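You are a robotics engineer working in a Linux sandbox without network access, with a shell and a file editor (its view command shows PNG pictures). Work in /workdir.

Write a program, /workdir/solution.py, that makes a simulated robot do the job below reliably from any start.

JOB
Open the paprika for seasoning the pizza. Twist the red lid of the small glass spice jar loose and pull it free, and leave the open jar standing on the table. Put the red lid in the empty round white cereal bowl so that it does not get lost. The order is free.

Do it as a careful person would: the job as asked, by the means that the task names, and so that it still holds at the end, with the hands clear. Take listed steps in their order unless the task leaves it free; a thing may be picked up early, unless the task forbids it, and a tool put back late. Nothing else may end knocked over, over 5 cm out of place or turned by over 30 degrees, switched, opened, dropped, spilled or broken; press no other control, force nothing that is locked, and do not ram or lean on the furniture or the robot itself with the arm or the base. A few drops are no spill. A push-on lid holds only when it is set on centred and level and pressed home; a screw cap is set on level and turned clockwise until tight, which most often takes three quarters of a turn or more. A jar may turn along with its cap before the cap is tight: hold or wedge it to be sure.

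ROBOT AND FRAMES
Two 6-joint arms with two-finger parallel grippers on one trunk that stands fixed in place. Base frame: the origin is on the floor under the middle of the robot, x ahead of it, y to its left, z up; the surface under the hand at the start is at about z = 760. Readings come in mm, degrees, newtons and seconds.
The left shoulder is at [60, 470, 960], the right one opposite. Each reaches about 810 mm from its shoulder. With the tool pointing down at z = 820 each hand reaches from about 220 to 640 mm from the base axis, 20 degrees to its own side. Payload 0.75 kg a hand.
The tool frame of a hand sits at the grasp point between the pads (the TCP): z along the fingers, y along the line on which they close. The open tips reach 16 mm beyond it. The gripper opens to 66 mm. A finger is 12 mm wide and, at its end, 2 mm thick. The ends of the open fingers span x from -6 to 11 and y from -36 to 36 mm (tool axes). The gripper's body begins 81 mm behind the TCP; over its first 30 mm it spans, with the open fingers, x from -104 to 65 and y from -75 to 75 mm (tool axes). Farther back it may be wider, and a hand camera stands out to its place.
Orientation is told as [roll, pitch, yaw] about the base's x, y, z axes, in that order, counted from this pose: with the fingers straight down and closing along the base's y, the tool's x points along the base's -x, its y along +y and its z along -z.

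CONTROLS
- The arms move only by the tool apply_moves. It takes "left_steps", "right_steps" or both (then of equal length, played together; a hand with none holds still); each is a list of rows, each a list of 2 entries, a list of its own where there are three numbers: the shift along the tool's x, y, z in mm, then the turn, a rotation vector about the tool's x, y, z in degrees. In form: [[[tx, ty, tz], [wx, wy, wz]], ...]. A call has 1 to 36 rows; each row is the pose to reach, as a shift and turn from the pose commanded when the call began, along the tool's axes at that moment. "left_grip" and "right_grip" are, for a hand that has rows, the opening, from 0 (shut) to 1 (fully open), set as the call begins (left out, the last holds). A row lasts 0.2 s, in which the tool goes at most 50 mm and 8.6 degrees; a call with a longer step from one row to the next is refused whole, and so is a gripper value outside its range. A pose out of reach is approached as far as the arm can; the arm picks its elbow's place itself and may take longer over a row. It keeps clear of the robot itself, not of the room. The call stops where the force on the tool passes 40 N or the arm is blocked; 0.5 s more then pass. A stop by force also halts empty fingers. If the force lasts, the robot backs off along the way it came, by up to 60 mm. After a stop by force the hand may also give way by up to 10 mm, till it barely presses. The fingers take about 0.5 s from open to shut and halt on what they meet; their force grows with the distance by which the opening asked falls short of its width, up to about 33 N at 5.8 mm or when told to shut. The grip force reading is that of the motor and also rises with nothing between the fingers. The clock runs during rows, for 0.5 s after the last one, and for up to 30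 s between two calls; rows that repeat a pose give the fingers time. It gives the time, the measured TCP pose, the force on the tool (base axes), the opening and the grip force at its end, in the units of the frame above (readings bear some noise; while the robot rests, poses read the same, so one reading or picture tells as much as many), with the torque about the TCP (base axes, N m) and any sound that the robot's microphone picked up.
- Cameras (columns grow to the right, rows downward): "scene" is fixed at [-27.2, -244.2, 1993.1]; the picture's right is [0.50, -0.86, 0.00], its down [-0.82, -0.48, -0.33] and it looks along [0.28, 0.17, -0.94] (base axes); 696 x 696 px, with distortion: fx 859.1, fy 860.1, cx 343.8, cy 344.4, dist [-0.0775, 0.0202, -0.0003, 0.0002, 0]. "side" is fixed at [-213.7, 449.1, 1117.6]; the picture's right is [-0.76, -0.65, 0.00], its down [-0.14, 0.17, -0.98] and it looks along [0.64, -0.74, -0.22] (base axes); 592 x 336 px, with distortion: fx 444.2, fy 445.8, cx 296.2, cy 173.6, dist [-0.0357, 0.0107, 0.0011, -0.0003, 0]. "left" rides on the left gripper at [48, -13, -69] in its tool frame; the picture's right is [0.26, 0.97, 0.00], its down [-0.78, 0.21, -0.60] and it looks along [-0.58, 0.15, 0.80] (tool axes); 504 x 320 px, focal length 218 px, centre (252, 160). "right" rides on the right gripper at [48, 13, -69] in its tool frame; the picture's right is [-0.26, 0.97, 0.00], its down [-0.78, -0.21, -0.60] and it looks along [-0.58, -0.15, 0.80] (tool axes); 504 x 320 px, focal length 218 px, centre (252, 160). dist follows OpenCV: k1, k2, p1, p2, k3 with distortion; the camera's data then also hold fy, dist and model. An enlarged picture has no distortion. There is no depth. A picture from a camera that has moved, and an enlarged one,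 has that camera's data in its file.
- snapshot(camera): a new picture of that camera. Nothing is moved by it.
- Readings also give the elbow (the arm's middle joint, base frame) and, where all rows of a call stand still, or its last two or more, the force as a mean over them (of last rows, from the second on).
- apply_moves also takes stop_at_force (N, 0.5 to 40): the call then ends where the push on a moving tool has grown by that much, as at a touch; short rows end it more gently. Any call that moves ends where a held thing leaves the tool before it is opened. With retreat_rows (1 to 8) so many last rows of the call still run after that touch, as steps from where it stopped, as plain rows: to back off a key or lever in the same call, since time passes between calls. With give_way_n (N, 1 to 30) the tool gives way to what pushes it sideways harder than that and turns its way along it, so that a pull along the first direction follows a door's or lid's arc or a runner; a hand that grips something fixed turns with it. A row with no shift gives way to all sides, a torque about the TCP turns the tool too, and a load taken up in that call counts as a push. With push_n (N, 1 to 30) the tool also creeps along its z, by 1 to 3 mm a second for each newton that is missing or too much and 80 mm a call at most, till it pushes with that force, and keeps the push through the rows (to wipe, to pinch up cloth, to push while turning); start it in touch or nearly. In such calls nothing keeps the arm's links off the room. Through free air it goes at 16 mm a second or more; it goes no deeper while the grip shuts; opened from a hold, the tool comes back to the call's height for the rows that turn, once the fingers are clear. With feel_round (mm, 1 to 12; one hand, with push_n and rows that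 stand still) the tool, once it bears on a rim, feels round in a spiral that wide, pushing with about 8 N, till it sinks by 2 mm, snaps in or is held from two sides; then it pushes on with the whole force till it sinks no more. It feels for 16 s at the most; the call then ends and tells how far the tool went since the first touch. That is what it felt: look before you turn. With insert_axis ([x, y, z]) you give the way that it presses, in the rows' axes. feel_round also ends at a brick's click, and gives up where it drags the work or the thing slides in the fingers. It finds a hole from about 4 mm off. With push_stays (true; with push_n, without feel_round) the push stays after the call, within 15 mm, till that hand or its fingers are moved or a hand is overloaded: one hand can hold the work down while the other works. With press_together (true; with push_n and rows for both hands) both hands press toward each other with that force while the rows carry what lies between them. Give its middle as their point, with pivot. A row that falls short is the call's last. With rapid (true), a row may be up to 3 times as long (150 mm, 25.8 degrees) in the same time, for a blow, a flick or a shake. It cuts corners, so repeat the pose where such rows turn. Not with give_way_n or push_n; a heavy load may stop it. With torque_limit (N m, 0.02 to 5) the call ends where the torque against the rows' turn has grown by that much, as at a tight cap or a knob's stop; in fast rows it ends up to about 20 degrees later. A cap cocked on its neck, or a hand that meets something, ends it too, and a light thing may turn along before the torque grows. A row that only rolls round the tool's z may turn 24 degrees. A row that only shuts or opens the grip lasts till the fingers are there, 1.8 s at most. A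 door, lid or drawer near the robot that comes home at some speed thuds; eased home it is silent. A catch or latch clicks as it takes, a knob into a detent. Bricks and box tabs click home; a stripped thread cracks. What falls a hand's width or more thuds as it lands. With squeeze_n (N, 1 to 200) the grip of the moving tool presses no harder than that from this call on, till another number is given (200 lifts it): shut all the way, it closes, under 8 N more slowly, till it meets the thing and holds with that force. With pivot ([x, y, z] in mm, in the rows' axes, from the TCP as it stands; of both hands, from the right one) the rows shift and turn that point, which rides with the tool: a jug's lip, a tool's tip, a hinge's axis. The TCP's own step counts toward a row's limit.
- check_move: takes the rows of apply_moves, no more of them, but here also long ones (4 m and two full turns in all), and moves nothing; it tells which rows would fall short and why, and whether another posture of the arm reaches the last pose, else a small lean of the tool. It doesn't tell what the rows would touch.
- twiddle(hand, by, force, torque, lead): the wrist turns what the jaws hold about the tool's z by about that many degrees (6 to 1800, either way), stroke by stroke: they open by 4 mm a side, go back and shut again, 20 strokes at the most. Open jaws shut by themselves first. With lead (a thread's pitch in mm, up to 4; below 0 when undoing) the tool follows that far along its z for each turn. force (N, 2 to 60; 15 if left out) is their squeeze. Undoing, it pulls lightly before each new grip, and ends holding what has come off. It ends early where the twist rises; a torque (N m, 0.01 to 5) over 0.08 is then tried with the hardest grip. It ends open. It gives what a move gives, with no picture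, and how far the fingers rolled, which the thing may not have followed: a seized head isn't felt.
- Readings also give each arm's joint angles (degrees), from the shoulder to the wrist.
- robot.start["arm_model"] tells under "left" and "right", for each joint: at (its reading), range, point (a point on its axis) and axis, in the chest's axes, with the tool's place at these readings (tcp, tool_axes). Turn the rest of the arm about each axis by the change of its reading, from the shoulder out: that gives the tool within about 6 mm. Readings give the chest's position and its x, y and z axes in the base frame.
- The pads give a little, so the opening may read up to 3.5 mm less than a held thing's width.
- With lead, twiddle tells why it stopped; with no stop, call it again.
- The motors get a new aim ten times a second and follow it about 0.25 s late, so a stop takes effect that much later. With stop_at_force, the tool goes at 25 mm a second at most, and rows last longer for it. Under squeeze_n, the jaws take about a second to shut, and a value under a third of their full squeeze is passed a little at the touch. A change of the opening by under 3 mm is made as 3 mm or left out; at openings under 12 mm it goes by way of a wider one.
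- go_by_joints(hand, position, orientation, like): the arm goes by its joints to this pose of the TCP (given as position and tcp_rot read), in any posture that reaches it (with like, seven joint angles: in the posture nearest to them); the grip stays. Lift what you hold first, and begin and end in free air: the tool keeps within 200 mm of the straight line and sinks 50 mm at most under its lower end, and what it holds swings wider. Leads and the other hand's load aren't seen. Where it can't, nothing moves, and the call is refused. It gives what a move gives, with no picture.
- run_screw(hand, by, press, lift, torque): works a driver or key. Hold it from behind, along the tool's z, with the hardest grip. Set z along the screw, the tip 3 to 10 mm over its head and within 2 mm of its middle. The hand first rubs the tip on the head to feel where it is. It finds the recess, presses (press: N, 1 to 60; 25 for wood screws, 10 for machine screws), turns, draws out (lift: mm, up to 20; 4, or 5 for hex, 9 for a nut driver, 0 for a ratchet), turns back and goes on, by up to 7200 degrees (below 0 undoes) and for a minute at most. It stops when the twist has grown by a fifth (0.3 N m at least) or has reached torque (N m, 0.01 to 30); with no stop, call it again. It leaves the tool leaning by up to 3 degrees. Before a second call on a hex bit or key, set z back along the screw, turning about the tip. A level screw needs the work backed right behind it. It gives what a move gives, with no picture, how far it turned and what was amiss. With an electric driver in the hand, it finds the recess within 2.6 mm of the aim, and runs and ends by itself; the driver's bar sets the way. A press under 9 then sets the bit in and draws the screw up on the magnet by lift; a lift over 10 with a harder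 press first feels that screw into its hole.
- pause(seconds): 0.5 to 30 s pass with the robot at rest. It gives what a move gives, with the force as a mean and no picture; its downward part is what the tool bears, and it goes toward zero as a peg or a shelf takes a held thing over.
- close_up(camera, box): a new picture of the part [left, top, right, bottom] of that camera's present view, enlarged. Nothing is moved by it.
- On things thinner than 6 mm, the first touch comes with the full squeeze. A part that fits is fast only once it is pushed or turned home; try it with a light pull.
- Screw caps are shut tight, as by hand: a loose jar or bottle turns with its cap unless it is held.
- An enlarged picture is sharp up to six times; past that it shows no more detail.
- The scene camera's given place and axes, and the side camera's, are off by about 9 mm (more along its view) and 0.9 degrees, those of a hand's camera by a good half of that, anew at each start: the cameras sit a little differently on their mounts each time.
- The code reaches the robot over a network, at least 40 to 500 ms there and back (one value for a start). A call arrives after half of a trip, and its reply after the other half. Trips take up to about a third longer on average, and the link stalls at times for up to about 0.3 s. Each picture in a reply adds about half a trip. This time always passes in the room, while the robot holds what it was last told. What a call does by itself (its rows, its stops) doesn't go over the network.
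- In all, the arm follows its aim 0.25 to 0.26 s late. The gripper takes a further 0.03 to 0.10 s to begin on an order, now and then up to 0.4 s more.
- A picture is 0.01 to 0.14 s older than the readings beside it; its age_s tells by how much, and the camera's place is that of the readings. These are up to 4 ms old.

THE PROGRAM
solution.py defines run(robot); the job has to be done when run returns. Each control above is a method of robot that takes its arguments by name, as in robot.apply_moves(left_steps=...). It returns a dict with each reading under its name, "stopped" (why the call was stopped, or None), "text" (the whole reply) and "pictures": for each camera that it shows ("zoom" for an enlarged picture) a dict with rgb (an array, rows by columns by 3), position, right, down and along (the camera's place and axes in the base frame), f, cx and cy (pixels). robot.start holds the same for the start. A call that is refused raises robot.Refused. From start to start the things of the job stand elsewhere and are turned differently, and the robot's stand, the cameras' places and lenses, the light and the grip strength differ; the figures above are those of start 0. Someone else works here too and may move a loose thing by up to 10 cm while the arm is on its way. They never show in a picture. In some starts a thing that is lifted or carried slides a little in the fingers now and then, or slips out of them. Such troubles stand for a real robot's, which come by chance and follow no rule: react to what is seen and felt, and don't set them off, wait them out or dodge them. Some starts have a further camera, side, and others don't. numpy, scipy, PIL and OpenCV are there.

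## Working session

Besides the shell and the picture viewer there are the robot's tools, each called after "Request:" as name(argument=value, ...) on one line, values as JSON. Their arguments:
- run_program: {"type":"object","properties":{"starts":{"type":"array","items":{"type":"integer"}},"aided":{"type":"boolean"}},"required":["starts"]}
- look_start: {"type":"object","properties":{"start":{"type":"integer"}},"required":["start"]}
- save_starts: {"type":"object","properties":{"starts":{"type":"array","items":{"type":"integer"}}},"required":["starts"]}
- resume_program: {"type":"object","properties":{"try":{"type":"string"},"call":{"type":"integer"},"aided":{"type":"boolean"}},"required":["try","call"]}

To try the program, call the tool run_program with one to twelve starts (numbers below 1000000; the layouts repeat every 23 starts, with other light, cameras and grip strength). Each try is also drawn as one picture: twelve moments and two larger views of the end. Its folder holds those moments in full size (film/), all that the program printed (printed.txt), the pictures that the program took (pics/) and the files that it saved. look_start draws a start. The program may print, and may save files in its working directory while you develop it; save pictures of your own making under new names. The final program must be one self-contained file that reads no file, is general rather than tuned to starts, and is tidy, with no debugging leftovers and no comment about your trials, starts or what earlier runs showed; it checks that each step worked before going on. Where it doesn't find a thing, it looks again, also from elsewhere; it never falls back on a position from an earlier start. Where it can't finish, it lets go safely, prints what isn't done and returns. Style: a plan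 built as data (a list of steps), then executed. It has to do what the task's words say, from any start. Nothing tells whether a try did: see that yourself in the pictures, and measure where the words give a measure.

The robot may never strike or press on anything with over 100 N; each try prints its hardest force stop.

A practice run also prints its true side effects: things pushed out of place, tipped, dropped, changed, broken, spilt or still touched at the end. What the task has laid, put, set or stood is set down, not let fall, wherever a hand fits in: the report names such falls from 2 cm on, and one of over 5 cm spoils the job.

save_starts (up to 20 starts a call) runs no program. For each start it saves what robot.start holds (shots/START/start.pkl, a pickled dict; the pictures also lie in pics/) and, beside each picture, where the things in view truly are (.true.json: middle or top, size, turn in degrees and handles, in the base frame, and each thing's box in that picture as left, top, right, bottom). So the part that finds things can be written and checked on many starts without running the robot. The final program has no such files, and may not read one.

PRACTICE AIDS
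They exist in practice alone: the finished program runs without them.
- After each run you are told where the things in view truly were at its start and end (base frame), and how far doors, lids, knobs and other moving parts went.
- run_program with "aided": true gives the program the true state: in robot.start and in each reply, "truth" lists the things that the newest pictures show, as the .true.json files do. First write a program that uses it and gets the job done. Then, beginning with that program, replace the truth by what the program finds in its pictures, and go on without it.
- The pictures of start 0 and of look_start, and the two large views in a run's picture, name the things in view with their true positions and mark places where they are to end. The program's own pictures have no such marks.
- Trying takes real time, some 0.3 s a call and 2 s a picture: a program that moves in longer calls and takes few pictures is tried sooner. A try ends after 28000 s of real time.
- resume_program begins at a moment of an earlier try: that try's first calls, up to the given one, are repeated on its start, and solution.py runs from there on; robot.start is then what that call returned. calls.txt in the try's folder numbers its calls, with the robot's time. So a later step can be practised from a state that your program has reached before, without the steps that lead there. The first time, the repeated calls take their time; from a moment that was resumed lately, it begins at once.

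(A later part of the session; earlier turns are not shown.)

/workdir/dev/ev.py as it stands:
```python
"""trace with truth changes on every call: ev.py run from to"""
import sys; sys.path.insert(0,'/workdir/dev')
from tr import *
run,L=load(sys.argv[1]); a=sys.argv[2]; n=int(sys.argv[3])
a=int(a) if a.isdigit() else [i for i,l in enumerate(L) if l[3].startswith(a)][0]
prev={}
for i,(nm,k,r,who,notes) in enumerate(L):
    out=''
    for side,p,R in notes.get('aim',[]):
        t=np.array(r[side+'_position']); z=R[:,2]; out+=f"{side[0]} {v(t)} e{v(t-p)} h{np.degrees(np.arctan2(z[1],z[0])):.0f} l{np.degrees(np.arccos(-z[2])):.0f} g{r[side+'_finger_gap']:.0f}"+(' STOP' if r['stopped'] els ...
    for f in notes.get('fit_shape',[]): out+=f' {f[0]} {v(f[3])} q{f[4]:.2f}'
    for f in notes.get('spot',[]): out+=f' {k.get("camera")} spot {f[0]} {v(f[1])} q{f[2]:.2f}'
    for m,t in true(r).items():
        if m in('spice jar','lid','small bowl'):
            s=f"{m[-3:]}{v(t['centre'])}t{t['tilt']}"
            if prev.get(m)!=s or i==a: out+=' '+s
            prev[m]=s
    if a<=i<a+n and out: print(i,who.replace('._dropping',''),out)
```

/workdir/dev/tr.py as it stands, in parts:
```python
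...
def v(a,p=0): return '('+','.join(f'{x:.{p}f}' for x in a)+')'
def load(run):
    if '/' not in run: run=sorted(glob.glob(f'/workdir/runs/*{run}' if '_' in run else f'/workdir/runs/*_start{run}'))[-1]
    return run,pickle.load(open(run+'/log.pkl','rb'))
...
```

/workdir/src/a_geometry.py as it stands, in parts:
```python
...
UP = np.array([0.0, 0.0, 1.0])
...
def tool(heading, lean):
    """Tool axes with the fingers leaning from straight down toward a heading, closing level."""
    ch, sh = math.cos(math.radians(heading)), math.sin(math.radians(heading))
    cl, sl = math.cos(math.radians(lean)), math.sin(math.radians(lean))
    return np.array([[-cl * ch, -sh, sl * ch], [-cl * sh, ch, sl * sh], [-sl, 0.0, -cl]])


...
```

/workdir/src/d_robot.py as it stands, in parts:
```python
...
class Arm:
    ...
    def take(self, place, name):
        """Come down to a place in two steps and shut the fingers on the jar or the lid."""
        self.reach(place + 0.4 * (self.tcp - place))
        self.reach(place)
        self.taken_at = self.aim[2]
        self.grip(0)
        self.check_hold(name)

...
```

Request:
run_program(starts=[265,264,268,256,259,270,275,257,269,267,272,274])

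```text
start 265: the program ran to its end; ended at 236 s after 169 calls; force stops 0; side effects: none; picture: runs/027_start265/film.png
truly, at the start (base frame, mm): spice jar middle [432.0, 111.0, 810.0], turned 152.0 degrees; lid middle [432.0, 111.0, 854.0], turned 152.0 degrees; small bowl middle [470.0, -129.0, 794.0], turned 94.0 degrees; salt shaker middle [470.0, 270.0, 804.0], turned -90.0 degrees; mozzarella piece middle [634.0, -19.0, 795.0], turned -87.0 degrees; mozzarella piece middle [632.0, 6.0, 794.0], turned -80.0 degrees; mozzarella piece middle [664.0, -42.0, 805.0], turned -89.0 degrees; mozzarella piece middle [647.0, -35.0, 784.0], turned -98.0 degrees; mozzarella crumb middle [627.0, 30.0, 772.0], turned -82.0 degrees; mozzarella piece middle [647.0, -11.0, 778.0], turned -88.0 degrees; mozzarella piece middle [671.0, -13.0, 801.0], turned -56.0 degrees; mozzarella piece middle [653.0, 8.0, 791.0], turned -92.0 degrees; mozzarella piece middle [649.0, 36.0, 790.0], turned -100.0 degrees; mozzarella piece middle [675.0, -39.0, 785.0], turned -95.0 degrees; mozzarella piece middle [688.0, -48.0, 798.0], turned -91.0 degrees; mozzarella piece middle [678.0, -13.0, 786.0], turned -84.0 degrees
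truly, at the end (base frame, mm): spice jar middle [408.0, 10.0, 810.0], turned 154.0 degrees; lid middle [471.0, -126.0, 777.0], turned 28.0 degrees; small bowl middle [468.0, -128.0, 794.0], turned 95.0 degrees; salt shaker middle [470.0, 270.0, 804.0], turned -90.0 degrees; pastry brush middle [570.0, 580.0, 766.0], turned -85.0 degrees
Done: the open jar stands on the table and its lid lies in the bowl.

start 264: the program ran to its end; ended at 266 s after 162 calls; force stops 0; side effects: none; picture: runs/027_start264/film.png
truly, at the start (base frame, mm): spice jar middle [458.0, 32.0, 810.0], turned 99.0 degrees; lid middle [458.0, 32.0, 854.0], turned 99.0 degrees; small bowl middle [322.0, -125.0, 794.0], turned -46.0 degrees; salt shaker middle [420.0, 270.0, 804.0], turned -90.0 degrees; mozzarella piece middle [584.0, -19.0, 795.0], turned -87.0 degrees; mozzarella piece middle [582.0, 5.0, 794.0], turned -80.0 degrees; mozzarella crumb middle [577.0, 30.0, 772.0], turned -82.0 degrees; mozzarella piece middle [614.0, -42.0, 805.0], turned -89.0 degrees; mozzarella piece middle [597.0, -35.0, 784.0], turned -98.0 degrees; mozzarella piece middle [599.0, 35.0, 790.0], turned -100.0 degrees
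truly, at the end (base frame, mm): spice jar middle [433.0, 7.0, 810.0], turned 100.0 degrees; lid middle [325.0, -121.0, 777.0], turned -24.0 degrees; small bowl middle [324.0, -126.0, 794.0], turned -46.0 degrees; salt shaker middle [420.0, 270.0, 804.0], turned -90.0 degrees; pastry brush middle [520.0, 580.0, 766.0], turned -85.0 degrees; wooden spoon middle [600.0, 550.0, 768.0], turned -94.0 degrees; flowered plate middle [636.0, 217.0, 769.0], turned -90.0 degrees; pizza pan middle [390.0, -730.0, 769.0], turned -90.0 degrees
Done: the open jar stands on the table and its lid lies in the bowl.

start 268: the program ran to its end; ended at 310 s after 168 calls; force stops 0; side effects: none; picture: runs/027_start268/film.png
truly, at the start (base frame, mm): spice jar middle [452.0, 153.0, 810.0], turned 42.0 degrees; lid middle [452.0, 153.0, 854.0], turned 42.0 degrees; small bowl middle [370.0, -105.0, 794.0], turned 139.0 degrees; mozzarella piece middle [582.0, -45.0, 794.0], turned -80.0 degrees; mozzarella piece middle [584.0, -69.0, 795.0], turned -87.0 degrees; mozzarella crumb middle [577.0, -20.0, 772.0], turned -82.0 degrees; mozzarella piece middle [614.0, -92.0, 805.0], turned -89.0 degrees; mozzarella piece middle [597.0, -85.0, 784.0], turned -98.0 degrees; mozzarella piece middle [603.0, -42.0, 791.0], turned -92.0 degrees; mozzarella piece middle [597.0, -61.0, 778.0], turned -88.0 degrees; mozzarella piece middle [621.0, -63.0, 801.0], turned -56.0 degrees; mozzarella piece middle [599.0, -15.0, 790.0], turned -100.0 degrees; salt shaker middle [420.0, 220.0, 804.0], turned -90.0 degrees; mozzarella piece middle [613.0, -35.0, 778.0], turned -104.0 degrees; mozzarella piece middle [625.0, -89.0, 785.0], turned -95.0 degrees; square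 bowl middle [634.0, -35.0, 804.0], turned -90.0 degrees
truly, at the end (base frame, mm): spice jar middle [333.0, 50.0, 810.0], turned 46.0 degrees; lid middle [371.0, -105.0, 777.0], turned -97.0 degrees; small bowl middle [368.0, -102.0, 794.0], turned 139.0 degrees; salt shaker middle [420.0, 220.0, 804.0], turned -90.0 degrees; pastry brush middle [520.0, 530.0, 766.0], turned -85.0 degrees; wooden spoon middle [600.0, 500.0, 768.0], turned -94.0 degrees
Done: the open jar stands on the table and its lid lies in the bowl.

start 256: the program ran to its end; ended at 242 s after 170 calls; force stops 0; side effects: none; picture: runs/027_start256/film.png
truly, at the start (base frame, mm): spice jar middle [499.0, 116.0, 810.0], turned 46.0 degrees; lid middle [499.0, 116.0, 854.0], turned 46.0 degrees; small bowl middle [408.0, -110.0, 794.0], turned -127.0 degrees; salt shaker middle [420.0, 170.0, 804.0], turned -90.0 degrees; mozzarella piece middle [582.0, -95.0, 794.0], turned -80.0 degrees; mozzarella piece middle [584.0, -119.0, 795.0], turned -87.0 degrees; flowered plate middle [636.0, 117.0, 769.0], turned -90.0 degrees; mozzarella crumb middle [576.0, -70.0, 772.0], turned -82.0 degrees; mozzarella piece middle [599.0, -65.0, 790.0], turned -100.0 degrees; mozzarella piece middle [603.0, -92.0, 791.0], turned -92.0 degrees; mozzarella piece middle [597.0, -111.0, 778.0], turned -88.0 degrees; mozzarella piece middle [614.0, -142.0, 805.0], turned -89.0 degrees; mozzarella piece middle [597.0, -135.0, 784.0], turned -98.0 degrees; mozzarella piece middle [621.0, -113.0, 801.0], turned -56.0 degrees; mozzarella piece middle [613.0, -85.0, 778.0], turned -104.0 degrees; square bowl middle [634.0, -85.0, 804.0], turned -90.0 degrees
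truly, at the end (base frame, mm): spice jar middle [342.0, 15.0, 810.0], turned 47.0 degrees; lid middle [413.0, -107.0, 777.0], turned -93.0 degrees; small bowl middle [409.0, -110.0, 794.0], turned -126.0 degrees; salt shaker middle [420.0, 170.0, 804.0], turned -90.0 degrees; pastry brush middle [520.0, 480.0, 766.0], turned -85.0 degrees; wooden spoon middle [600.0, 450.0, 768.0], turned -94.0 degrees; mozzarella piece middle [584.0, -119.0, 795.0], turned -87.0 degrees; mozzarella piece middle [614.0, -142.0, 805.0], turned -89.0 degrees; mozzarella piece middle [597.0, -135.0, 784.0], turned -98.0 degrees
Done: the open jar stands on the table and its lid lies in the bowl.

start 259: the program ran to its end; ended at 320 s after 229 calls; force stops 1, the hardest at 40 N; side effects: none; picture: runs/027_start259/film.png
truly, at the start (base frame, mm): spice jar middle [490.0, 134.0, 810.0], turned 88.0 degrees; lid middle [490.0, 134.0, 854.0], turned 88.0 degrees; small bowl middle [350.0, -36.0, 794.0], turned 20.0 degrees; salt shaker middle [420.0, 220.0, 804.0], turned -90.0 degrees; mozzarella piece middle [582.0, -44.0, 794.0], turned -80.0 degrees; mozzarella piece middle [584.0, -69.0, 795.0], turned -87.0 degrees; mozzarella piece middle [614.0, -92.0, 805.0], turned -89.0 degrees; mozzarella piece middle [597.0, -85.0, 784.0], turned -98.0 degrees; mozzarella piece middle [603.0, -42.0, 791.0], turned -92.0 degrees; mozzarella piece middle [597.0, -61.0, 778.0], turned -88.0 degrees; mozzarella piece middle [599.0, -14.0, 790.0], turned -100.0 degrees; mozzarella piece middle [621.0, -63.0, 801.0], turned -56.0 degrees; mozzarella piece middle [613.0, -35.0, 778.0], turned -104.0 degrees; square bowl middle [634.0, -35.0, 804.0], turned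 -90.0 degrees; mozzarella piece middle [625.0, -89.0, 785.0], turned -95.0 degrees; mozzarella piece middle [628.0, -63.0, 786.0], turned -84.0 degrees
truly, at the end (base frame, mm): spice jar middle [302.0, 115.0, 810.0], turned 97.0 degrees; lid middle [352.0, -34.0, 777.0], turned -12.0 degrees; small bowl middle [352.0, -39.0, 794.0], turned 19.0 degrees; salt shaker middle [420.0, 220.0, 804.0], turned -90.0 degrees; pastry brush middle [520.0, 530.0, 766.0], turned -85.0 degrees; wooden spoon middle [600.0, 500.0, 768.0], turned -94.0 degrees
Trouble: the right arm was stopped: stopped in row 4 (right hand): the force on the tool passed its limit at 40 N (the readings are from after the stop) (hand on the other arm); the commanded pose is now the measured one.
Done: the open jar stands on the table and its lid lies in the bowl.

start 270: the program ran to its end; ended at 191 s after 132 calls; force stops 0; side effects: none; picture: runs/027_start270/film.png
truly, at the start (base frame, mm): spice jar middle [488.0, -35.0, 810.0], turned 133.0 degrees; lid middle [488.0, -35.0, 854.0], turned 133.0 degrees; small bowl middle [352.0, -45.0, 794.0], turned 79.0 degrees; salt shaker middle [470.0, 270.0, 804.0], turned -90.0 degrees; mozzarella piece middle [634.0, -19.0, 795.0], turned -87.0 degrees; mozzarella piece middle [664.0, -42.0, 805.0], turned -89.0 degrees; mozzarella piece middle [632.0, 5.0, 794.0], turned -80.0 degrees; mozzarella piece middle [647.0, -35.0, 784.0], turned -98.0 degrees
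truly, at the end (base frame, mm): spice jar middle [484.0, -41.0, 810.0], turned 137.0 degrees; lid middle [354.0, -43.0, 777.0], turned 33.0 degrees; small bowl middle [353.0, -46.0, 794.0], turned 78.0 degrees; salt shaker middle [470.0, 270.0, 804.0], turned -90.0 degrees; pastry brush middle [570.0, 580.0, 766.0], turned -85.0 degrees
Done: the open jar stands on the table and its lid lies in the bowl.

start 275: the program ran to its end; ended at 258 s after 171 calls; force stops 0; side effects: none; picture: runs/027_start275/film.png
truly, at the start (base frame, mm): spice jar middle [487.0, 172.0, 810.0], turned -149.0 degrees; lid middle [487.0, 172.0, 854.0], turned -149.0 degrees; small bowl middle [353.0, -31.0, 794.0], turned -132.0 degrees; mozzarella piece middle [584.0, -69.0, 795.0], turned -87.0 degrees; mozzarella piece middle [582.0, -44.0, 794.0], turned -80.0 degrees; mozzarella piece middle [614.0, -92.0, 805.0], turned -89.0 degrees; mozzarella piece middle [597.0, -85.0, 784.0], turned -98.0 degrees; mozzarella piece middle [603.0, -42.0, 791.0], turned -92.0 degrees; mozzarella piece middle [621.0, -63.0, 801.0], turned -56.0 degrees; mozzarella piece middle [597.0, -61.0, 778.0], turned -88.0 degrees; mozzarella piece middle [599.0, -14.0, 790.0], turned -100.0 degrees; mozzarella piece middle [613.0, -35.0, 778.0], turned -104.0 degrees; mozzarella piece middle [625.0, -89.0, 785.0], turned -95.0 degrees; mozzarella piece middle [638.0, -98.0, 798.0], turned -91.0 degrees; square bowl middle [634.0, -35.0, 804.0], turned -90.0 degrees; mozzarella piece middle [628.0, -63.0, 786.0], turned -84.0 degrees
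truly, at the end (base frame, mm): spice jar middle [282.0, 100.0, 810.0], turned -125.0 degrees; lid middle [354.0, -28.0, 777.0], turned 99.0 degrees; small bowl middle [350.0, -30.0, 794.0], turned -131.0 degrees; salt shaker middle [420.0, 220.0, 804.0], turned -90.0 degrees; pastry brush middle [520.0, 530.0, 766.0], turned -85.0 degrees; wooden spoon middle [600.0, 500.0, 768.0], turned -94.0 degrees
Done: the open jar stands on the table and its lid lies in the bowl.

start 257: the program ran to its end; ended at 236 s after 170 calls; force stops 0; side effects: none; picture: runs/027_start257/film.png
truly, at the start (base frame, mm): spice jar middle [445.0, 135.0, 810.0], turned -18.0 degrees; lid middle [445.0, 135.0, 854.0], turned -18.0 degrees; small bowl middle [502.0, -164.0, 794.0], turned -7.0 degrees; salt shaker middle [470.0, 320.0, 804.0], turned -90.0 degrees; mozzarella piece middle [632.0, 55.0, 794.0], turned -80.0 degrees; mozzarella crumb middle [627.0, 80.0, 772.0], turned -82.0 degrees; mozzarella piece middle [649.0, 85.0, 790.0], turned -100.0 degrees; flowered plate middle [686.0, 267.0, 769.0], turned -90.0 degrees; mozzarella piece middle [634.0, 31.0, 795.0], turned -87.0 degrees; mozzarella piece middle [653.0, 58.0, 791.0], turned -92.0 degrees; mozzarella crumb middle [689.0, 126.0, 773.0], turned -75.0 degrees; mozzarella piece middle [647.0, 39.0, 778.0], turned -88.0 degrees; mozzarella piece middle [663.0, 65.0, 778.0], turned -104.0 degrees; mozzarella piece middle [671.0, 37.0, 801.0], turned -56.0 degrees; square bowl middle [684.0, 65.0, 804.0], turned -90.0 degrees; mozzarella crumb middle [677.0, 87.0, 769.0], turned -88.0 degrees
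truly, at the end (base frame, mm): spice jar middle [393.0, 31.0, 810.0], turned -16.0 degrees; lid middle [502.0, -163.0, 777.0], turned -167.0 degrees; small bowl middle [503.0, -168.0, 794.0], turned -7.0 degrees; salt shaker middle [470.0, 320.0, 804.0], turned -90.0 degrees; pizza pan middle [440.0, -680.0, 769.0], turned -90.0 degrees; pastry brush middle [570.0, 630.0, 766.0], turned -85.0 degrees
Done: the open jar stands on the table and its lid lies in the bowl.

start 269: the program ran to its end; ended at 302 s after 170 calls; force stops 0; side effects: none; picture: runs/027_start269/film.png
truly, at the start (base frame, mm): spice jar middle [477.0, 172.0, 810.0], turned 57.0 degrees; lid middle [477.0, 172.0, 854.0], turned 57.0 degrees; small bowl middle [393.0, -120.0, 794.0], turned -88.0 degrees; salt shaker middle [470.0, 320.0, 804.0], turned -90.0 degrees
truly, at the end (base frame, mm): spice jar middle [439.0, 45.0, 810.0], turned 57.0 degrees; lid middle [395.0, -120.0, 777.0], turned -52.0 degrees; small bowl middle [391.0, -121.0, 794.0], turned -88.0 degrees; salt shaker middle [470.0, 320.0, 804.0], turned -90.0 degrees; pizza pan middle [440.0, -680.0, 769.0], turned -90.0 degrees
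Done: the open jar stands on the table and its lid lies in the bowl.

start 267: the program ran to its end; ended at 270 s after 167 calls; force stops 0; side effects: none; picture: runs/027_start267/film.png
truly, at the start (base frame, mm): spice jar middle [372.0, 146.0, 810.0], turned 118.0 degrees; lid middle [372.0, 146.0, 854.0], turned 118.0 degrees; small bowl middle [513.0, -163.0, 794.0], turned 175.0 degrees; salt shaker middle [470.0, 320.0, 804.0], turned -90.0 degrees; mozzarella piece middle [634.0, 31.0, 795.0], turned -87.0 degrees; mozzarella piece middle [632.0, 56.0, 794.0], turned -80.0 degrees; mozzarella piece middle [664.0, 8.0, 805.0], turned -89.0 degrees; mozzarella piece middle [647.0, 15.0, 784.0], turned -98.0 degrees; mozzarella piece middle [647.0, 39.0, 778.0], turned -88.0 degrees; mozzarella piece middle [671.0, 37.0, 801.0], turned -56.0 degrees; mozzarella crumb middle [627.0, 80.0, 772.0], turned -82.0 degrees; mozzarella piece middle [653.0, 58.0, 791.0], turned -92.0 degrees; mozzarella piece middle [675.0, 11.0, 785.0], turned -95.0 degrees; mozzarella piece middle [688.0, 2.0, 798.0], turned -91.0 degrees; mozzarella piece middle [649.0, 86.0, 790.0], turned -100.0 degrees; mozzarella piece middle [678.0, 37.0, 786.0], turned -84.0 degrees
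truly, at the end (base frame, mm): spice jar middle [356.0, 49.0, 810.0], turned 126.0 degrees; lid middle [513.0, -160.0, 777.0], turned -33.0 degrees; small bowl middle [512.0, -162.0, 794.0], turned 176.0 degrees; salt shaker middle [470.0, 320.0, 804.0], turned -90.0 degrees; pizza pan middle [440.0, -680.0, 769.0], turned -90.0 degrees
Done: the open jar stands on the table and its lid lies in the bowl.

start 272: the program ran to its end; ended at 251 s after 166 calls; force stops 0; side effects: none; picture: runs/027_start272/film.png
truly, at the start (base frame, mm): spice jar middle [385.0, 113.0, 810.0], turned 137.0 degrees; lid middle [385.0, 113.0, 854.0], turned 137.0 degrees; small bowl middle [384.0, -129.0, 794.0], turned 179.0 degrees; salt shaker middle [470.0, 220.0, 804.0], turned -90.0 degrees; flowered plate middle [686.0, 167.0, 769.0], turned -90.0 degrees; pastry brush middle [570.0, 530.0, 766.0], turned -85.0 degrees; wooden spoon middle [650.0, 500.0, 768.0], turned -94.0 degrees; mozzarella crumb middle [627.0, -20.0, 772.0], turned -82.0 degrees; mozzarella piece middle [649.0, -15.0, 790.0], turned -100.0 degrees; basil sprig middle [726.0, 84.0, 794.0], turned -89.0 degrees; mozzarella piece middle [632.0, -45.0, 794.0], turned -80.0 degrees; flour spoon middle [725.0, 510.0, 769.0], turned -87.0 degrees; mozzarella piece middle [653.0, -42.0, 791.0], turned -92.0 degrees; mozzarella piece middle [663.0, -35.0, 778.0], turned -104.0 degrees; mozzarella piece middle [634.0, -69.0, 795.0], turned -87.0 degrees; square bowl middle [684.0, -35.0, 804.0], turned -90.0 degrees
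truly, at the end (base frame, mm): spice jar middle [354.0, 53.0, 810.0], turned 138.0 degrees; lid middle [386.0, -129.0, 777.0], turned -13.0 degrees; small bowl middle [385.0, -131.0, 794.0], turned 176.0 degrees; salt shaker middle [470.0, 220.0, 804.0], turned -90.0 degrees; pastry brush middle [570.0, 530.0, 766.0], turned -85.0 degrees; wooden spoon middle [650.0, 500.0, 768.0], turned -94.0 degrees
Done: the open jar stands on the table and its lid lies in the bowl.

start 274: the program ran to its end; ended at 220 s after 153 calls; force stops 0; side effects: none; picture: runs/027_start274/film.png
truly, at the start (base frame, mm): spice jar middle [367.0, 84.0, 810.0], turned -99.0 degrees; lid middle [367.0, 84.0, 854.0], turned -99.0 degrees; small bowl middle [437.0, -97.0, 794.0], turned 2.0 degrees; salt shaker middle [470.0, 270.0, 804.0], turned -90.0 degrees; mozzarella piece middle [634.0, -19.0, 795.0], turned -87.0 degrees; mozzarella piece middle [632.0, 6.0, 794.0], turned -80.0 degrees; mozzarella piece middle [664.0, -42.0, 805.0], turned -89.0 degrees; mozzarella piece middle [647.0, -35.0, 784.0], turned -98.0 degrees; mozzarella piece middle [647.0, -11.0, 778.0], turned -88.0 degrees; mozzarella piece middle [653.0, 8.0, 791.0], turned -92.0 degrees; mozzarella piece middle [671.0, -13.0, 801.0], turned -56.0 degrees; mozzarella piece middle [649.0, 36.0, 790.0], turned -100.0 degrees; mozzarella piece middle [675.0, -39.0, 785.0], turned -95.0 degrees; mozzarella piece middle [688.0, -48.0, 798.0], turned -91.0 degrees; mozzarella piece middle [678.0, -13.0, 786.0], turned -84.0 degrees; mozzarella piece middle [663.0, 15.0, 778.0], turned -104.0 degrees
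truly, at the end (base frame, mm): spice jar middle [362.0, 81.0, 810.0], turned -102.0 degrees; lid middle [440.0, -98.0, 777.0], turned 145.0 degrees; small bowl middle [438.0, -99.0, 794.0], turned 1.0 degrees; salt shaker middle [470.0, 270.0, 804.0], turned -90.0 degrees; pastry brush middle [570.0, 580.0, 766.0], turned -85.0 degrees
Done: the open jar stands on the table and its lid lies in the bowl.
```

```bash
cd /workdir && python3 dev/sm.py 027 | cut -c1-180; python3 - <<'E'
import sys; sys.path.insert(0,'/workdir/dev')
from tr import *
run,L=load('027_start259')
i=[i for i,l in enumerate(L) if l[2].get('stopped')][0]; print(i)
for j in range(i-10,i+6):
    n,k,r,who,notes=L[j]
    if 'left_position' in r and n!='pause' and n!='snapshot':
        a=notes.get('aim',[(None,None,None)])[0]
        z=a[2][:,2] if a[0] else None
        print(j,who,a[0] and a[0][0],a[0] and v(a[1]),a[0] and f"h{np.degrees(np.arctan2(z[1],z[0])):.0f} l{np.degrees(np.arccos(-z[2])):.0f}",'L',v(r['left_position']),'R',v(r['right_position']),'FR',v(r['right_ft_force']),'FL',v(r['left_ft_force']),len(k.get('right_steps',k.get('left_steps',[]))))
print(L[i][2]['left_tcp_rot'],L[i][2]['right_tcp_rot'],L[i][2]['left_joint angles'],L[i][2]['right_joint angles'],L[i][2]['left_elbow'],L[i][2]['right_elbow'])
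E
```

```text
027_start256 [c240 sh(-160,-100) h-120 st(38, 60, 60) left] strokes 5 tilt 0 F 26 b:lay_l0.62
027_start257 [c50 sh(-60,-100) h-100 st(38, 50, 60) left] strokes 5 tilt 0 F 28 b:lay_l0.60
027_start259 [c124 sh(-200,-20) h-90 st(38, 50, 60) left] STOP@103:unscrew.take.reach:stopped in row 4 (right hand): the force on the to [c26 sh(0,0) h-80 st(38, 40, 60) ] strokes 
027_start264 [c38 sh(-40,-20) h-90 st(38, 50, 60) left] strokes 5 tilt 0 F 31 b:lay_l0.50
027_start265 [c48 sh(-20,-100) h-110 st(38, 50, 60) left] strokes 5 tilt 0 F 25 b:lay_l0.56
027_start267 [c45 sh(-20,-100) h-90 st(38, 60, 60) left] strokes 5 tilt 0 F 21 b:lay_l0.50
027_start268 [c70 sh(-120,-100) h-90 st(38, 60, 60) left] strokes 5 tilt 0 F 24 b:lay_l0.56
027_start269 [c74 sh(-40,-120) h-110 st(45, 30, 60) left] strokes 5 tilt 0 F 23 b:lay_l0.58
027_start270 [c97 sh(0,0) h-90 st(38, 30, 60) ] strokes 5 tilt 0 F 23 b:lay_l0.60
027_start272 [c39 sh(-40,-60) h-90 st(38, 60, 60) left] strokes 5 tilt 0 F 32 b:lay_l0.60
027_start274 [c29 sh(0,0) h-70 st(38, 50, 40) ] strokes 7 tilt 0 F 27 b:lay_l0.56
027_start275 [c174 sh(-200,-80) h-90 st(38, 60, 60) left] strokes 5 tilt 0 F 22 b:lay_l0.50
103
93 unscrew.take.reach r (287,122,856) h50 l38 L (309,108,807) R (285,119,866) FR (-8,-27,9) FL (-1,4,6) 4
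94 unscrew.take.grip r (287,122,856) h50 l38 L (310,108,807) R (286,120,863) FR (-4,-11,6) FL (-1,5,6) 5
95 unscrew r (290,121,856) h110 l38 L (309,107,807) R (293,119,857) FR (-14,-24,2) FL (-2,2,5) 18
96 unscrew.release.grip r (290,121,856) h110 l38 L (312,109,807) R (291,119,857) FR (-4,-10,5) FL (0,6,4) 5
97 unscrew r (292,106,917) h110 l38 L (310,108,807) R (291,107,894) FR (5,9,-8) FL (-0,3,4) 3
98 unscrew r (273,104,925) h50 l38 L (310,108,807) R (274,100,911) FR (-2,-9,-5) FL (-1,2,3) 9
99 unscrew.close_in r (279,111,881) h50 l38 L (310,108,807) R (279,110,888) FR (-3,-8,3) FL (-0,2,4) 5
102 unscrew.take.reach r (285,120,865) h50 l38 L (310,108,807) R (284,117,868) FR (-5,-20,3) FL (-0,2,3) 4
103 unscrew.take.reach r (290,127,859) h50 l38 L (314,111,807) R (290,124,868) FR (-1,-3,2) FL (0,2,1) 4
104 let_go.release.grip r (290,124,868) h49 l38 L (314,111,807) R (290,124,868) FR (-1,-2,-0) FL (1,1,1) 5
105 let_go.park.withdraw r (290,124,918) h49 l38 L (314,111,807) R (289,121,895) FR (0,-2,-9) FL (0,1,0) 5
106 let_go.park.withdraw r (279,112,965) h49 l38 L (314,111,807) R (279,114,952) FR (8,25,-1) FL (0,0,-0) 3
107 let_go.park.travel r (290,-370,1010) h45 l10 L (314,111,807) R (291,-370,1010) FR (14,6,4) FL (1,0,-0) 19
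108 let_go.release.grip l (311,106,811) h-90 l65 L (313,111,807) R (291,-370,1010) FR (12,5,2) FL (-0,1,-2) 5
[-0.4, -64.6, -88.8] [-1.1, -38.0, 51.1] [35.4, 33.5, 0.0, 128.4, -62.9, -54.9, 18.0] [73.4, 42.3, 0.0, 70.5, -26.3, 34.5, 40.1] [235.0, 345.0, 1177.0] [130.0, -233.9, 1142.1]
```

```bash
cd /workdir && cat > dev/touch.py <<'E'
import sys,glob; sys.path.insert(0,'/workdir/dev')
from tr import *
rows=[]
for run in sorted(sum((glob.glob(f'/workdir/runs/{p}*') for p in sys.argv[1:]),[])):
    L=pickle.load(open(run+'/log.pkl','rb')); prev=None; tac=None; d=[]; f=[]; fr=[]
    for i,(n,k,r,who,notes) in enumerate(L):
        for t in notes.get('choose_tactic',[]): tac=tac or t
        if 'left_position' not in r or n=='snapshot': continue
        if who.startswith('unscrew.take.reach') and prev is not None:
            d.append(np.linalg.norm(np.array(r['left_position'])-prev['left_position'])); f.append(np.linalg.norm(np.array(r['left_ft_force'])-prev['left_ft_force'])); fr.append(np.linalg.norm(r['right_ft_force']))
        prev=r
    if d: rows.append((tac[6][2]-tac[5],tac[6][1],tac[6][3],round(max(d),1),round(max(f),1),round(max(fr)),run.split('start')[-1]))
import itertools
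for key,g in itertools.groupby(sorted(rows),key=lambda r:r[:3]):
    g=list(g); print(key,len(g),'moved/dF/FR:',[r[3:] for r in g if r[3]>0.3 or r[4]>1.5],'max FR',max(r[5] for r in g))
E
python3 dev/touch.py 017 019 020 021 023 024 027; python3 dev/ev.py 027_start259 hold_jar 48 | cut -c1-120 | grep -v "close_in r\|spot"
```

```text
(120, 38, 40) 3 moved/dF/FR: [(np.float64(0.2), np.float64(2.2), 22, '274'), (np.float64(0.4), np.float64(2.5), 22, '98'), (np.float64(0.8), np.float64(4.6), 19, '95')] max FR 22
(120, 38, 60) 16 moved/dF/FR: [(np.float64(0.1), np.float64(1.6), 17, '118'), (np.float64(0.1), np.float64(1.7), 20, '155'), (np.float64(0.1), np.float64(1.8), 18, '132'), (np.float64(0.1), np.float64(1.8), 20, '218'), (np.float64(0.1), np.float64(2.2), 21, '208'), (np.float64(0.1), np.float64(2.3), 18, '224'), (np.float64(0.1), np.float64(2.4), 18, '270'), (np.float64(0.2), np.float64(1.9), 17, '233'), (np.float64(0.2), np.float64(1.9), 24, '113'), (np.float64(0.2), np.float64(2.4), 20, '151'), (np.float64(0.3), np.float64(2.4), 20, '103'), (np.float64(0.3), np.float64(2.6), 19, '116'), (np.float64(0.4), np.float64(1.9), 15, '216'), (np.float64(0.5), np.float64(2.4), 16, '222')] max FR 25
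(120, 45, 40) 7 moved/dF/FR: [(np.float64(0.1), np.float64(1.8), 19, '109'), (np.float64(0.1), np.float64(2.2), 18, '160'), (np.float64(0.1), np.float64(2.2), 23, '146'), (np.float64(0.3), np.float64(1.8), 20, '133'), (np.float64(0.3), np.float64(2.5), 20, '110'), (np.float64(0.4), np.float64(1.9), 20, '225'), (np.float64(0.5), np.float64(2.4), 23, '100')] max FR 23
(120, 45, 50) 4 moved/dF/FR: [(np.float64(0.1), np.float64(1.7), 19, '128'), (np.float64(0.1), np.float64(1.8), 24, '122'), (np.float64(0.1), np.float64(1.9), 25, '121'), (np.float64(0.4), np.float64(1.7), 20, '136')] max FR 25
(120, 45, 60) 3 moved/dF/FR: [(np.float64(0.1), np.float64(2.2), 23, '167'), (np.float64(0.1), np.float64(2.3), 21, '215'), (np.float64(0.1), np.float64(2.4), 22, '213')] max FR 23
(130, 38, 60) 3 moved/dF/FR: [(np.float64(0.1), np.float64(2.7), 18, '153'), (np.float64(0.4), np.float64(2.5), 18, '115'), (np.float64(1.1), np.float64(2.1), 23, '127')] max FR 23
(130, 45, 40) 1 moved/dF/FR: [(np.float64(0.1), np.float64(2.3), 21, '220')] max FR 21
(130, 45, 60) 3 moved/dF/FR: [(np.float64(0.1), np.float64(2.2), 22, '112'), (np.float64(0.2), np.float64(2.6), 24, '227'), (np.float64(2.9), np.float64(3.2), 22, '114')] max FR 24
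(140, 38, 60) 10 moved/dF/FR: [(np.float64(0.1), np.float64(1.8), 17, '125'), (np.float64(0.1), np.float64(2.2), 17, '119'), (np.float64(0.1), np.float64(2.4), 16, '217'), (np.float64(2.1), np.float64(4.3), 23, '183'), (np.float64(2.3), np.float64(2.2), 27, '126'), (np.float64(3.7), np.float64(2.2), 27, '264'), (np.float64(4.0), np.float64(5.6), 28, '229'), (np.float64(4.1), np.float64(5.9), 28, '137'), (np.float64(4.4), np.float64(2.4), 29, '259'), (np.float64(5.7), np.float64(4.8), 28, '207')] max FR 29
(140, 45, 60) 2 moved/dF/FR: [(np.float64(0.1), np.float64(1.7), 18, '269')] max FR 18
(150, 38, 60) 24 moved/dF/FR: [(np.float64(0.1), np.float64(1.7), 15, '108'), (np.float64(0.1), np.float64(1.7), 16, '268'), (np.float64(0.1), np.float64(2.1), 16, '267'), (np.float64(0.1), np.float64(2.1), 17, '226'), (np.float64(0.1), np.float64(2.1), 18, '141'), (np.float64(0.1), np.float64(2.2), 16, '131'), (np.float64(0.1), np.float64(2.2), 17, '221'), (np.float64(0.1), np.float64(3.3), 19, '228'), (np.float64(0.2), np.float64(2.2), 16, '257'), (np.float64(0.2), np.float64(3.4), 22, '212'), (np.float64(0.3), np.float64(1.6), 18, '120'), (np.float64(0.3), np.float64(1.7), 17, '134'), (np.float64(0.4), np.float64(1.8), 17, '130'), (np.float64(0.4), np.float64(1.9), 16, '129'), (np.float64(0.4), np.float64(2.0), 18, '157'), (np.float64(0.4), np.float64(2.3), 15, '124'), (np.float64(0.4), np.float64(2.5), 22, '117'), (np.float64(0.5), np.float64(1.7), 24, '214'), (np.float64(0.6), np.float64(2.7), 25, '209'), (np.float64(0.7), np.float64(3.1), 24, '210'), (np.float64(0.8), np.float64(2.3), 19, '275'), (np.float64(0.8), np.float64(5.2), 17, '272'), (np.float64(1.2), np.float64(2.2), 20, '211')] max FR 25
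(150, 45, 60) 3 moved/dF/FR: [(np.float64(0.1), np.float64(2.1), 21, '135'), (np.float64(0.1), np.float64(2.2), 19, '123'), (np.float64(1.8), np.float64(2.6), 24, '99')] max FR 24
(160, 38, 60) 1 moved/dF/FR: [(np.float64(0.1), np.float64(3.2), 19, '265')] max FR 19
(180, 38, 60) 2 moved/dF/FR: [(np.float64(0.3), np.float64(2.3), 16, '256')] max FR 20
70 hold_jar.travel.by_joints l (289,230,968) e(1,-0,-0) h-90 l65 g66
71 hold_jar.close_in l (288,232,908) e(-0,1,-1) h-90 l65 g66
73 hold_jar.close_in.sight.look  lid (311,108,859) q0.96
74 hold_jar.close_in l (309,164,877) e(-2,2,-2) h-90 l65 g66
76 hold_jar.close_in.sight.look  lid (308,105,857) q1.00
79 hold_jar.take.reach l (308,133,835) e(-2,3,-3) h-90 l65 g66
80 hold_jar.take.reach l (307,108,808) e(-4,2,-4) h-90 l65 g66
81 hold_jar.take.grip l (307,108,807) e(-3,2,-4) h-90 l65 g39
82 unscrew r (240,54,984) e(-1,-2,0) h50 l38 g66
85 unscrew.close_in.sight.look  lid (288,123,859) q0.83
88 unscrew.close_in.sight.look  lid (287,121,858) q0.96
91 unscrew.close_in.sight.look  lid (287,121,857) q0.98
92 unscrew.take.reach r (282,113,871) e(-2,-3,5) h50 l38 g66
93 unscrew.take.reach r (285,119,866) e(-2,-3,9) h50 l38 g66
94 unscrew.take.grip r (286,120,863) e(-1,-2,7) h50 l38 g38
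95 unscrew r (293,119,857) e(2,-2,1) h110 l38 g38
96 unscrew.release.grip r (291,119,857) e(0,-2,1) h110 l38 g65
97 unscrew r (291,107,894) e(-2,1,-23) h110 l38 g66
98 unscrew r (274,100,911) e(1,-4,-14) h50 l38 g66
101 unscrew.close_in.sight.look  lid (291,126,858) q0.98
102 unscrew.take.reach r (284,117,868) e(-1,-3,3) h50 l38 g66
103 unscrew.take.reach r (290,124,868) e(-0,-3,9) h50 l38 g66 STOP
104 let_go.release.grip r (290,124,868) e(0,-0,0) h49 l38 g66
105 let_go.park.withdraw r (289,121,895) e(-0,-3,-23) h49 l38 g66
106 let_go.park.withdraw r (279,114,952) e(-0,2,-13) h49 l38 g66
107 let_go.park.travel r (291,-370,1010) e(1,0,0) h45 l10 g66
108 let_go.release.grip l (313,111,807) e(3,4,-4) h-90 l65 g66
109 let_go.park.withdraw l (314,110,850) e(3,4,-11) h-90 l65 g66
110 let_go.park.withdraw l (314,175,954) e(3,3,-11) h-90 l65 g66
111 let_go.park.travel.by_joints l (288,370,1001) e(-2,0,-9) h-45 l10 g66
114 look_around.survey r (247,-42,1020) e(2,-4,8) h67 l3 g66
116 look_around.survey.sight.look  lid (308,129,854) q0.96
117 look_around.survey r (269,29,1006) e(2,-1,13) h67 l21 g66
```

```bash
cd /workdir && cat > dev/fingers.py <<'E'
import numpy as np,math
from scipy.spatial import cKDTree
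exec(open('/workdir/src/a_geometry.py').read())
def finger(g,L=75):
    P=[]
    for d in np.arange(0,L,1.0):
        x0,x1=-1.1-.344*d,8.5+.21*d; y0=g/2-.6; y1=y0+2+.41*d
        for x in np.linspace(x0,x1,int(x1-x0)+2):
            P+=[(x,y0,16-d),(x,y1,16-d)]
        for y in np.linspace(y0,y1,int(y1-y0)+2):
            P+=[(x0,y,16-d),(x1,y,16-d)]
    P=np.array(P); return np.vstack([P,P*[1,-1,1]])
def holder(below=51,lean=65,ahead=5):
    A=tool(0,lean); return cKDTree(finger(41,95)@A.T-below*UP-ahead*A[:,2])
def clear(T,diff,lean,g,up=0,ahead=5):
    A=tool(diff,lean); return T.query(finger(g,40)@A.T-ahead*A[:,2]+up*UP)[0].min()
T=holder()
print('diff      ',*(f'{d:4d}' for d in range(100,181,10)))
for lean in (38,45):
  for g,up,ah in ((66,0,5),(56,0,5),(52,0,5),(66,3,5),(56,3,5),(52,3,5),(56,0,9),(38,0,5)):
    print(f'l{lean} g{g} u{up} a{ah}',*(f'{clear(T,d,lean,g,up,ah):4.0f}' for d in range(100,181,10)))
T=holder(54)
for g,up,ah in ((66,0,5),(54,2,5)): print(f'h54 g{g} u{up} a{ah}',*(f'{clear(T,d,38,g,up,ah):4.0f}' for d in range(100,181,10)))
E
python3 dev/fingers.py
```

```text
diff        100  110  120  130  140  150  160  170  180
l38 g66 u0 a5    3    3    3    4    7   10   13   17   21
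l38 g56 u0 a5    7    7    6    6    9   12   14   18   21
l38 g52 u0 a5    8    8    8    8   10   12   15   18   21
l38 g66 u3 a5    5    5    4    6    9   12   15   19   23
l38 g56 u3 a5    9    9    8    9   11   14   17   20   23
l38 g52 u3 a5   10   10   10   10   12   14   17   20   23
l38 g56 u0 a9    8    8    8   10   13   15   18   22   25
l38 g38 u0 a5   13   13   13   13   14   15   17   19   21
l45 g66 u0 a5    2    3    3    3    6    9   13   17   21
l45 g56 u0 a5    6    6    6    6    8   11   14   17   21
l45 g52 u0 a5    7    8    8    8    9   12   15   18   21
l45 g66 u3 a5    4    5    5    5    8   11   15   19   23
l45 g56 u3 a5    8    8    8    8   10   13   16   20   23
l45 g52 u3 a5    9   10   10   10   11   14   17   20   23
l45 g56 u0 a9    7    8    8    9   12   15   18   21   25
l45 g38 u0 a5   12   13   13   13   13   14   16   18   21
h54 g66 u0 a5    5    5    4    6    9   12   15   19   23
h54 g54 u2 a5   11   11   10   11   13   15   18   21   25
```

```bash
cd /workdir && sed -i 's/x0,x1=-1.1-.344\*d,8.5+.21\*d/x0,x1=-6-.344*d,11+.21*d/' dev/fingers.py && python3 - <<'E'
s=open('/workdir/dev/fingers.py').read()
s=s[:s.index("for lean in (38,45)")]+'''for lean in (38,45):
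  for g,up,ah in ((66,0,5),(52,0,5),(48,0,5),(52,3,5),(48,3,5),(50,2,7),(38,0,5),(38,3,5)):
    print(f'l{lean} g{g} u{up} a{ah}',*(f'{clear(T,d,lean,g,up,ah):4.0f}' for d in range(100,181,10)))
'''
exec(s)
E
cat > dev/lat.py <<'E'
import sys,glob; sys.path.insert(0,'/workdir/dev')
from tr import *
E=[];G=[];Rl=[]
for run in sorted(sum((glob.glob(f'/workdir/runs/{p}*') for p in sys.argv[1:]),[])):
    L=pickle.load(open(run+'/log.pkl','rb')); lid=None; prev=None
    for i,(n,k,r,who,notes) in enumerate(L):
        if not who.startswith('unscrew'): continue
        for f in notes.get('fit_shape',[]): lid=f[3]
        for side,p,R in notes.get('aim',[]):
            t=np.array(r['right_position']); l=np.array(r['left_position'])
            if 'take.grip' in who:
                d=prev[0]-(lid-5*R[:,2]); h=R[:,2]*[1,1,0]; h/=np.linalg.norm(h); E.append((d@R[:,1],d@h,d[2])); G.append(((t-prev[0])-(l-prev[1]))@R[:,1])
            if 'release' in who: Rl.append(((t-prev[0])-(l-prev[1]))@R[:,1])
            prev=(t,l)
P=[0,1,10,50,90,99,100]
print(len(E),'side/ahead/up error at take',np.percentile(E,P,axis=0).T.round(1),'shift on grip',np.percentile(G,P).round(1),'spring on release',np.percentile(Rl,P).round(1),sep='\n')
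E
python3 dev/lat.py 019 020 021 023 024 027
```

```text
diff        100  110  120  130  140  150  160  170  180
l38 g66 u0 a5    0    0    0    0    2    5    8   12   16
l38 g52 u0 a5    2    3    3    3    5    8   10   13   16
l38 g48 u0 a5    4    4    4    4    6    8   10   13   16
l38 g52 u3 a5    4    5    5    5    7   10   12   15   18
l38 g48 u3 a5    6    6    6    6    8   11   12   15   18
l38 g50 u2 a7    5    5    6    6    9   11   13   16   19
l38 g38 u0 a5    7    8    8    8    9   10   12   14   16
l38 g38 u3 a5    9   10   10   10   11   13   14   16   18
l45 g66 u0 a5    0    0    0    0    1    4    8   12   16
l45 g52 u0 a5    1    2    3    3    4    7   10   13   16
l45 g48 u0 a5    3    3    4    4    5    7   10   13   16
l45 g52 u3 a5    3    4    4    4    6    9   12   15   18
l45 g48 u3 a5    5    6    6    6    7   10   12   15   18
l45 g50 u2 a7    4    5    5    6    8   10   13   17   20
l45 g38 u0 a5    6    7    8    8    8    9   11   14   16
l45 g38 u3 a5    8    9   10   10   10   12   14   16   18
368
side/ahead/up error at take
[[-2.8 -1.8 -0.8 -0.1  0.7  1.4  2.1]
 [-2.4 -2.1 -0.6  0.3  1.3  2.2  2.7]
 [-3.3 -1.7 -0.5  0.5  2.7  4.7  6.6]]
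shift on grip
[-1.8 -1.3 -0.6  0.2  1.   1.9  2.5]
spring on release
[-7.5 -6.4 -2.2 -0.   2.7  6.4  7.6]
```

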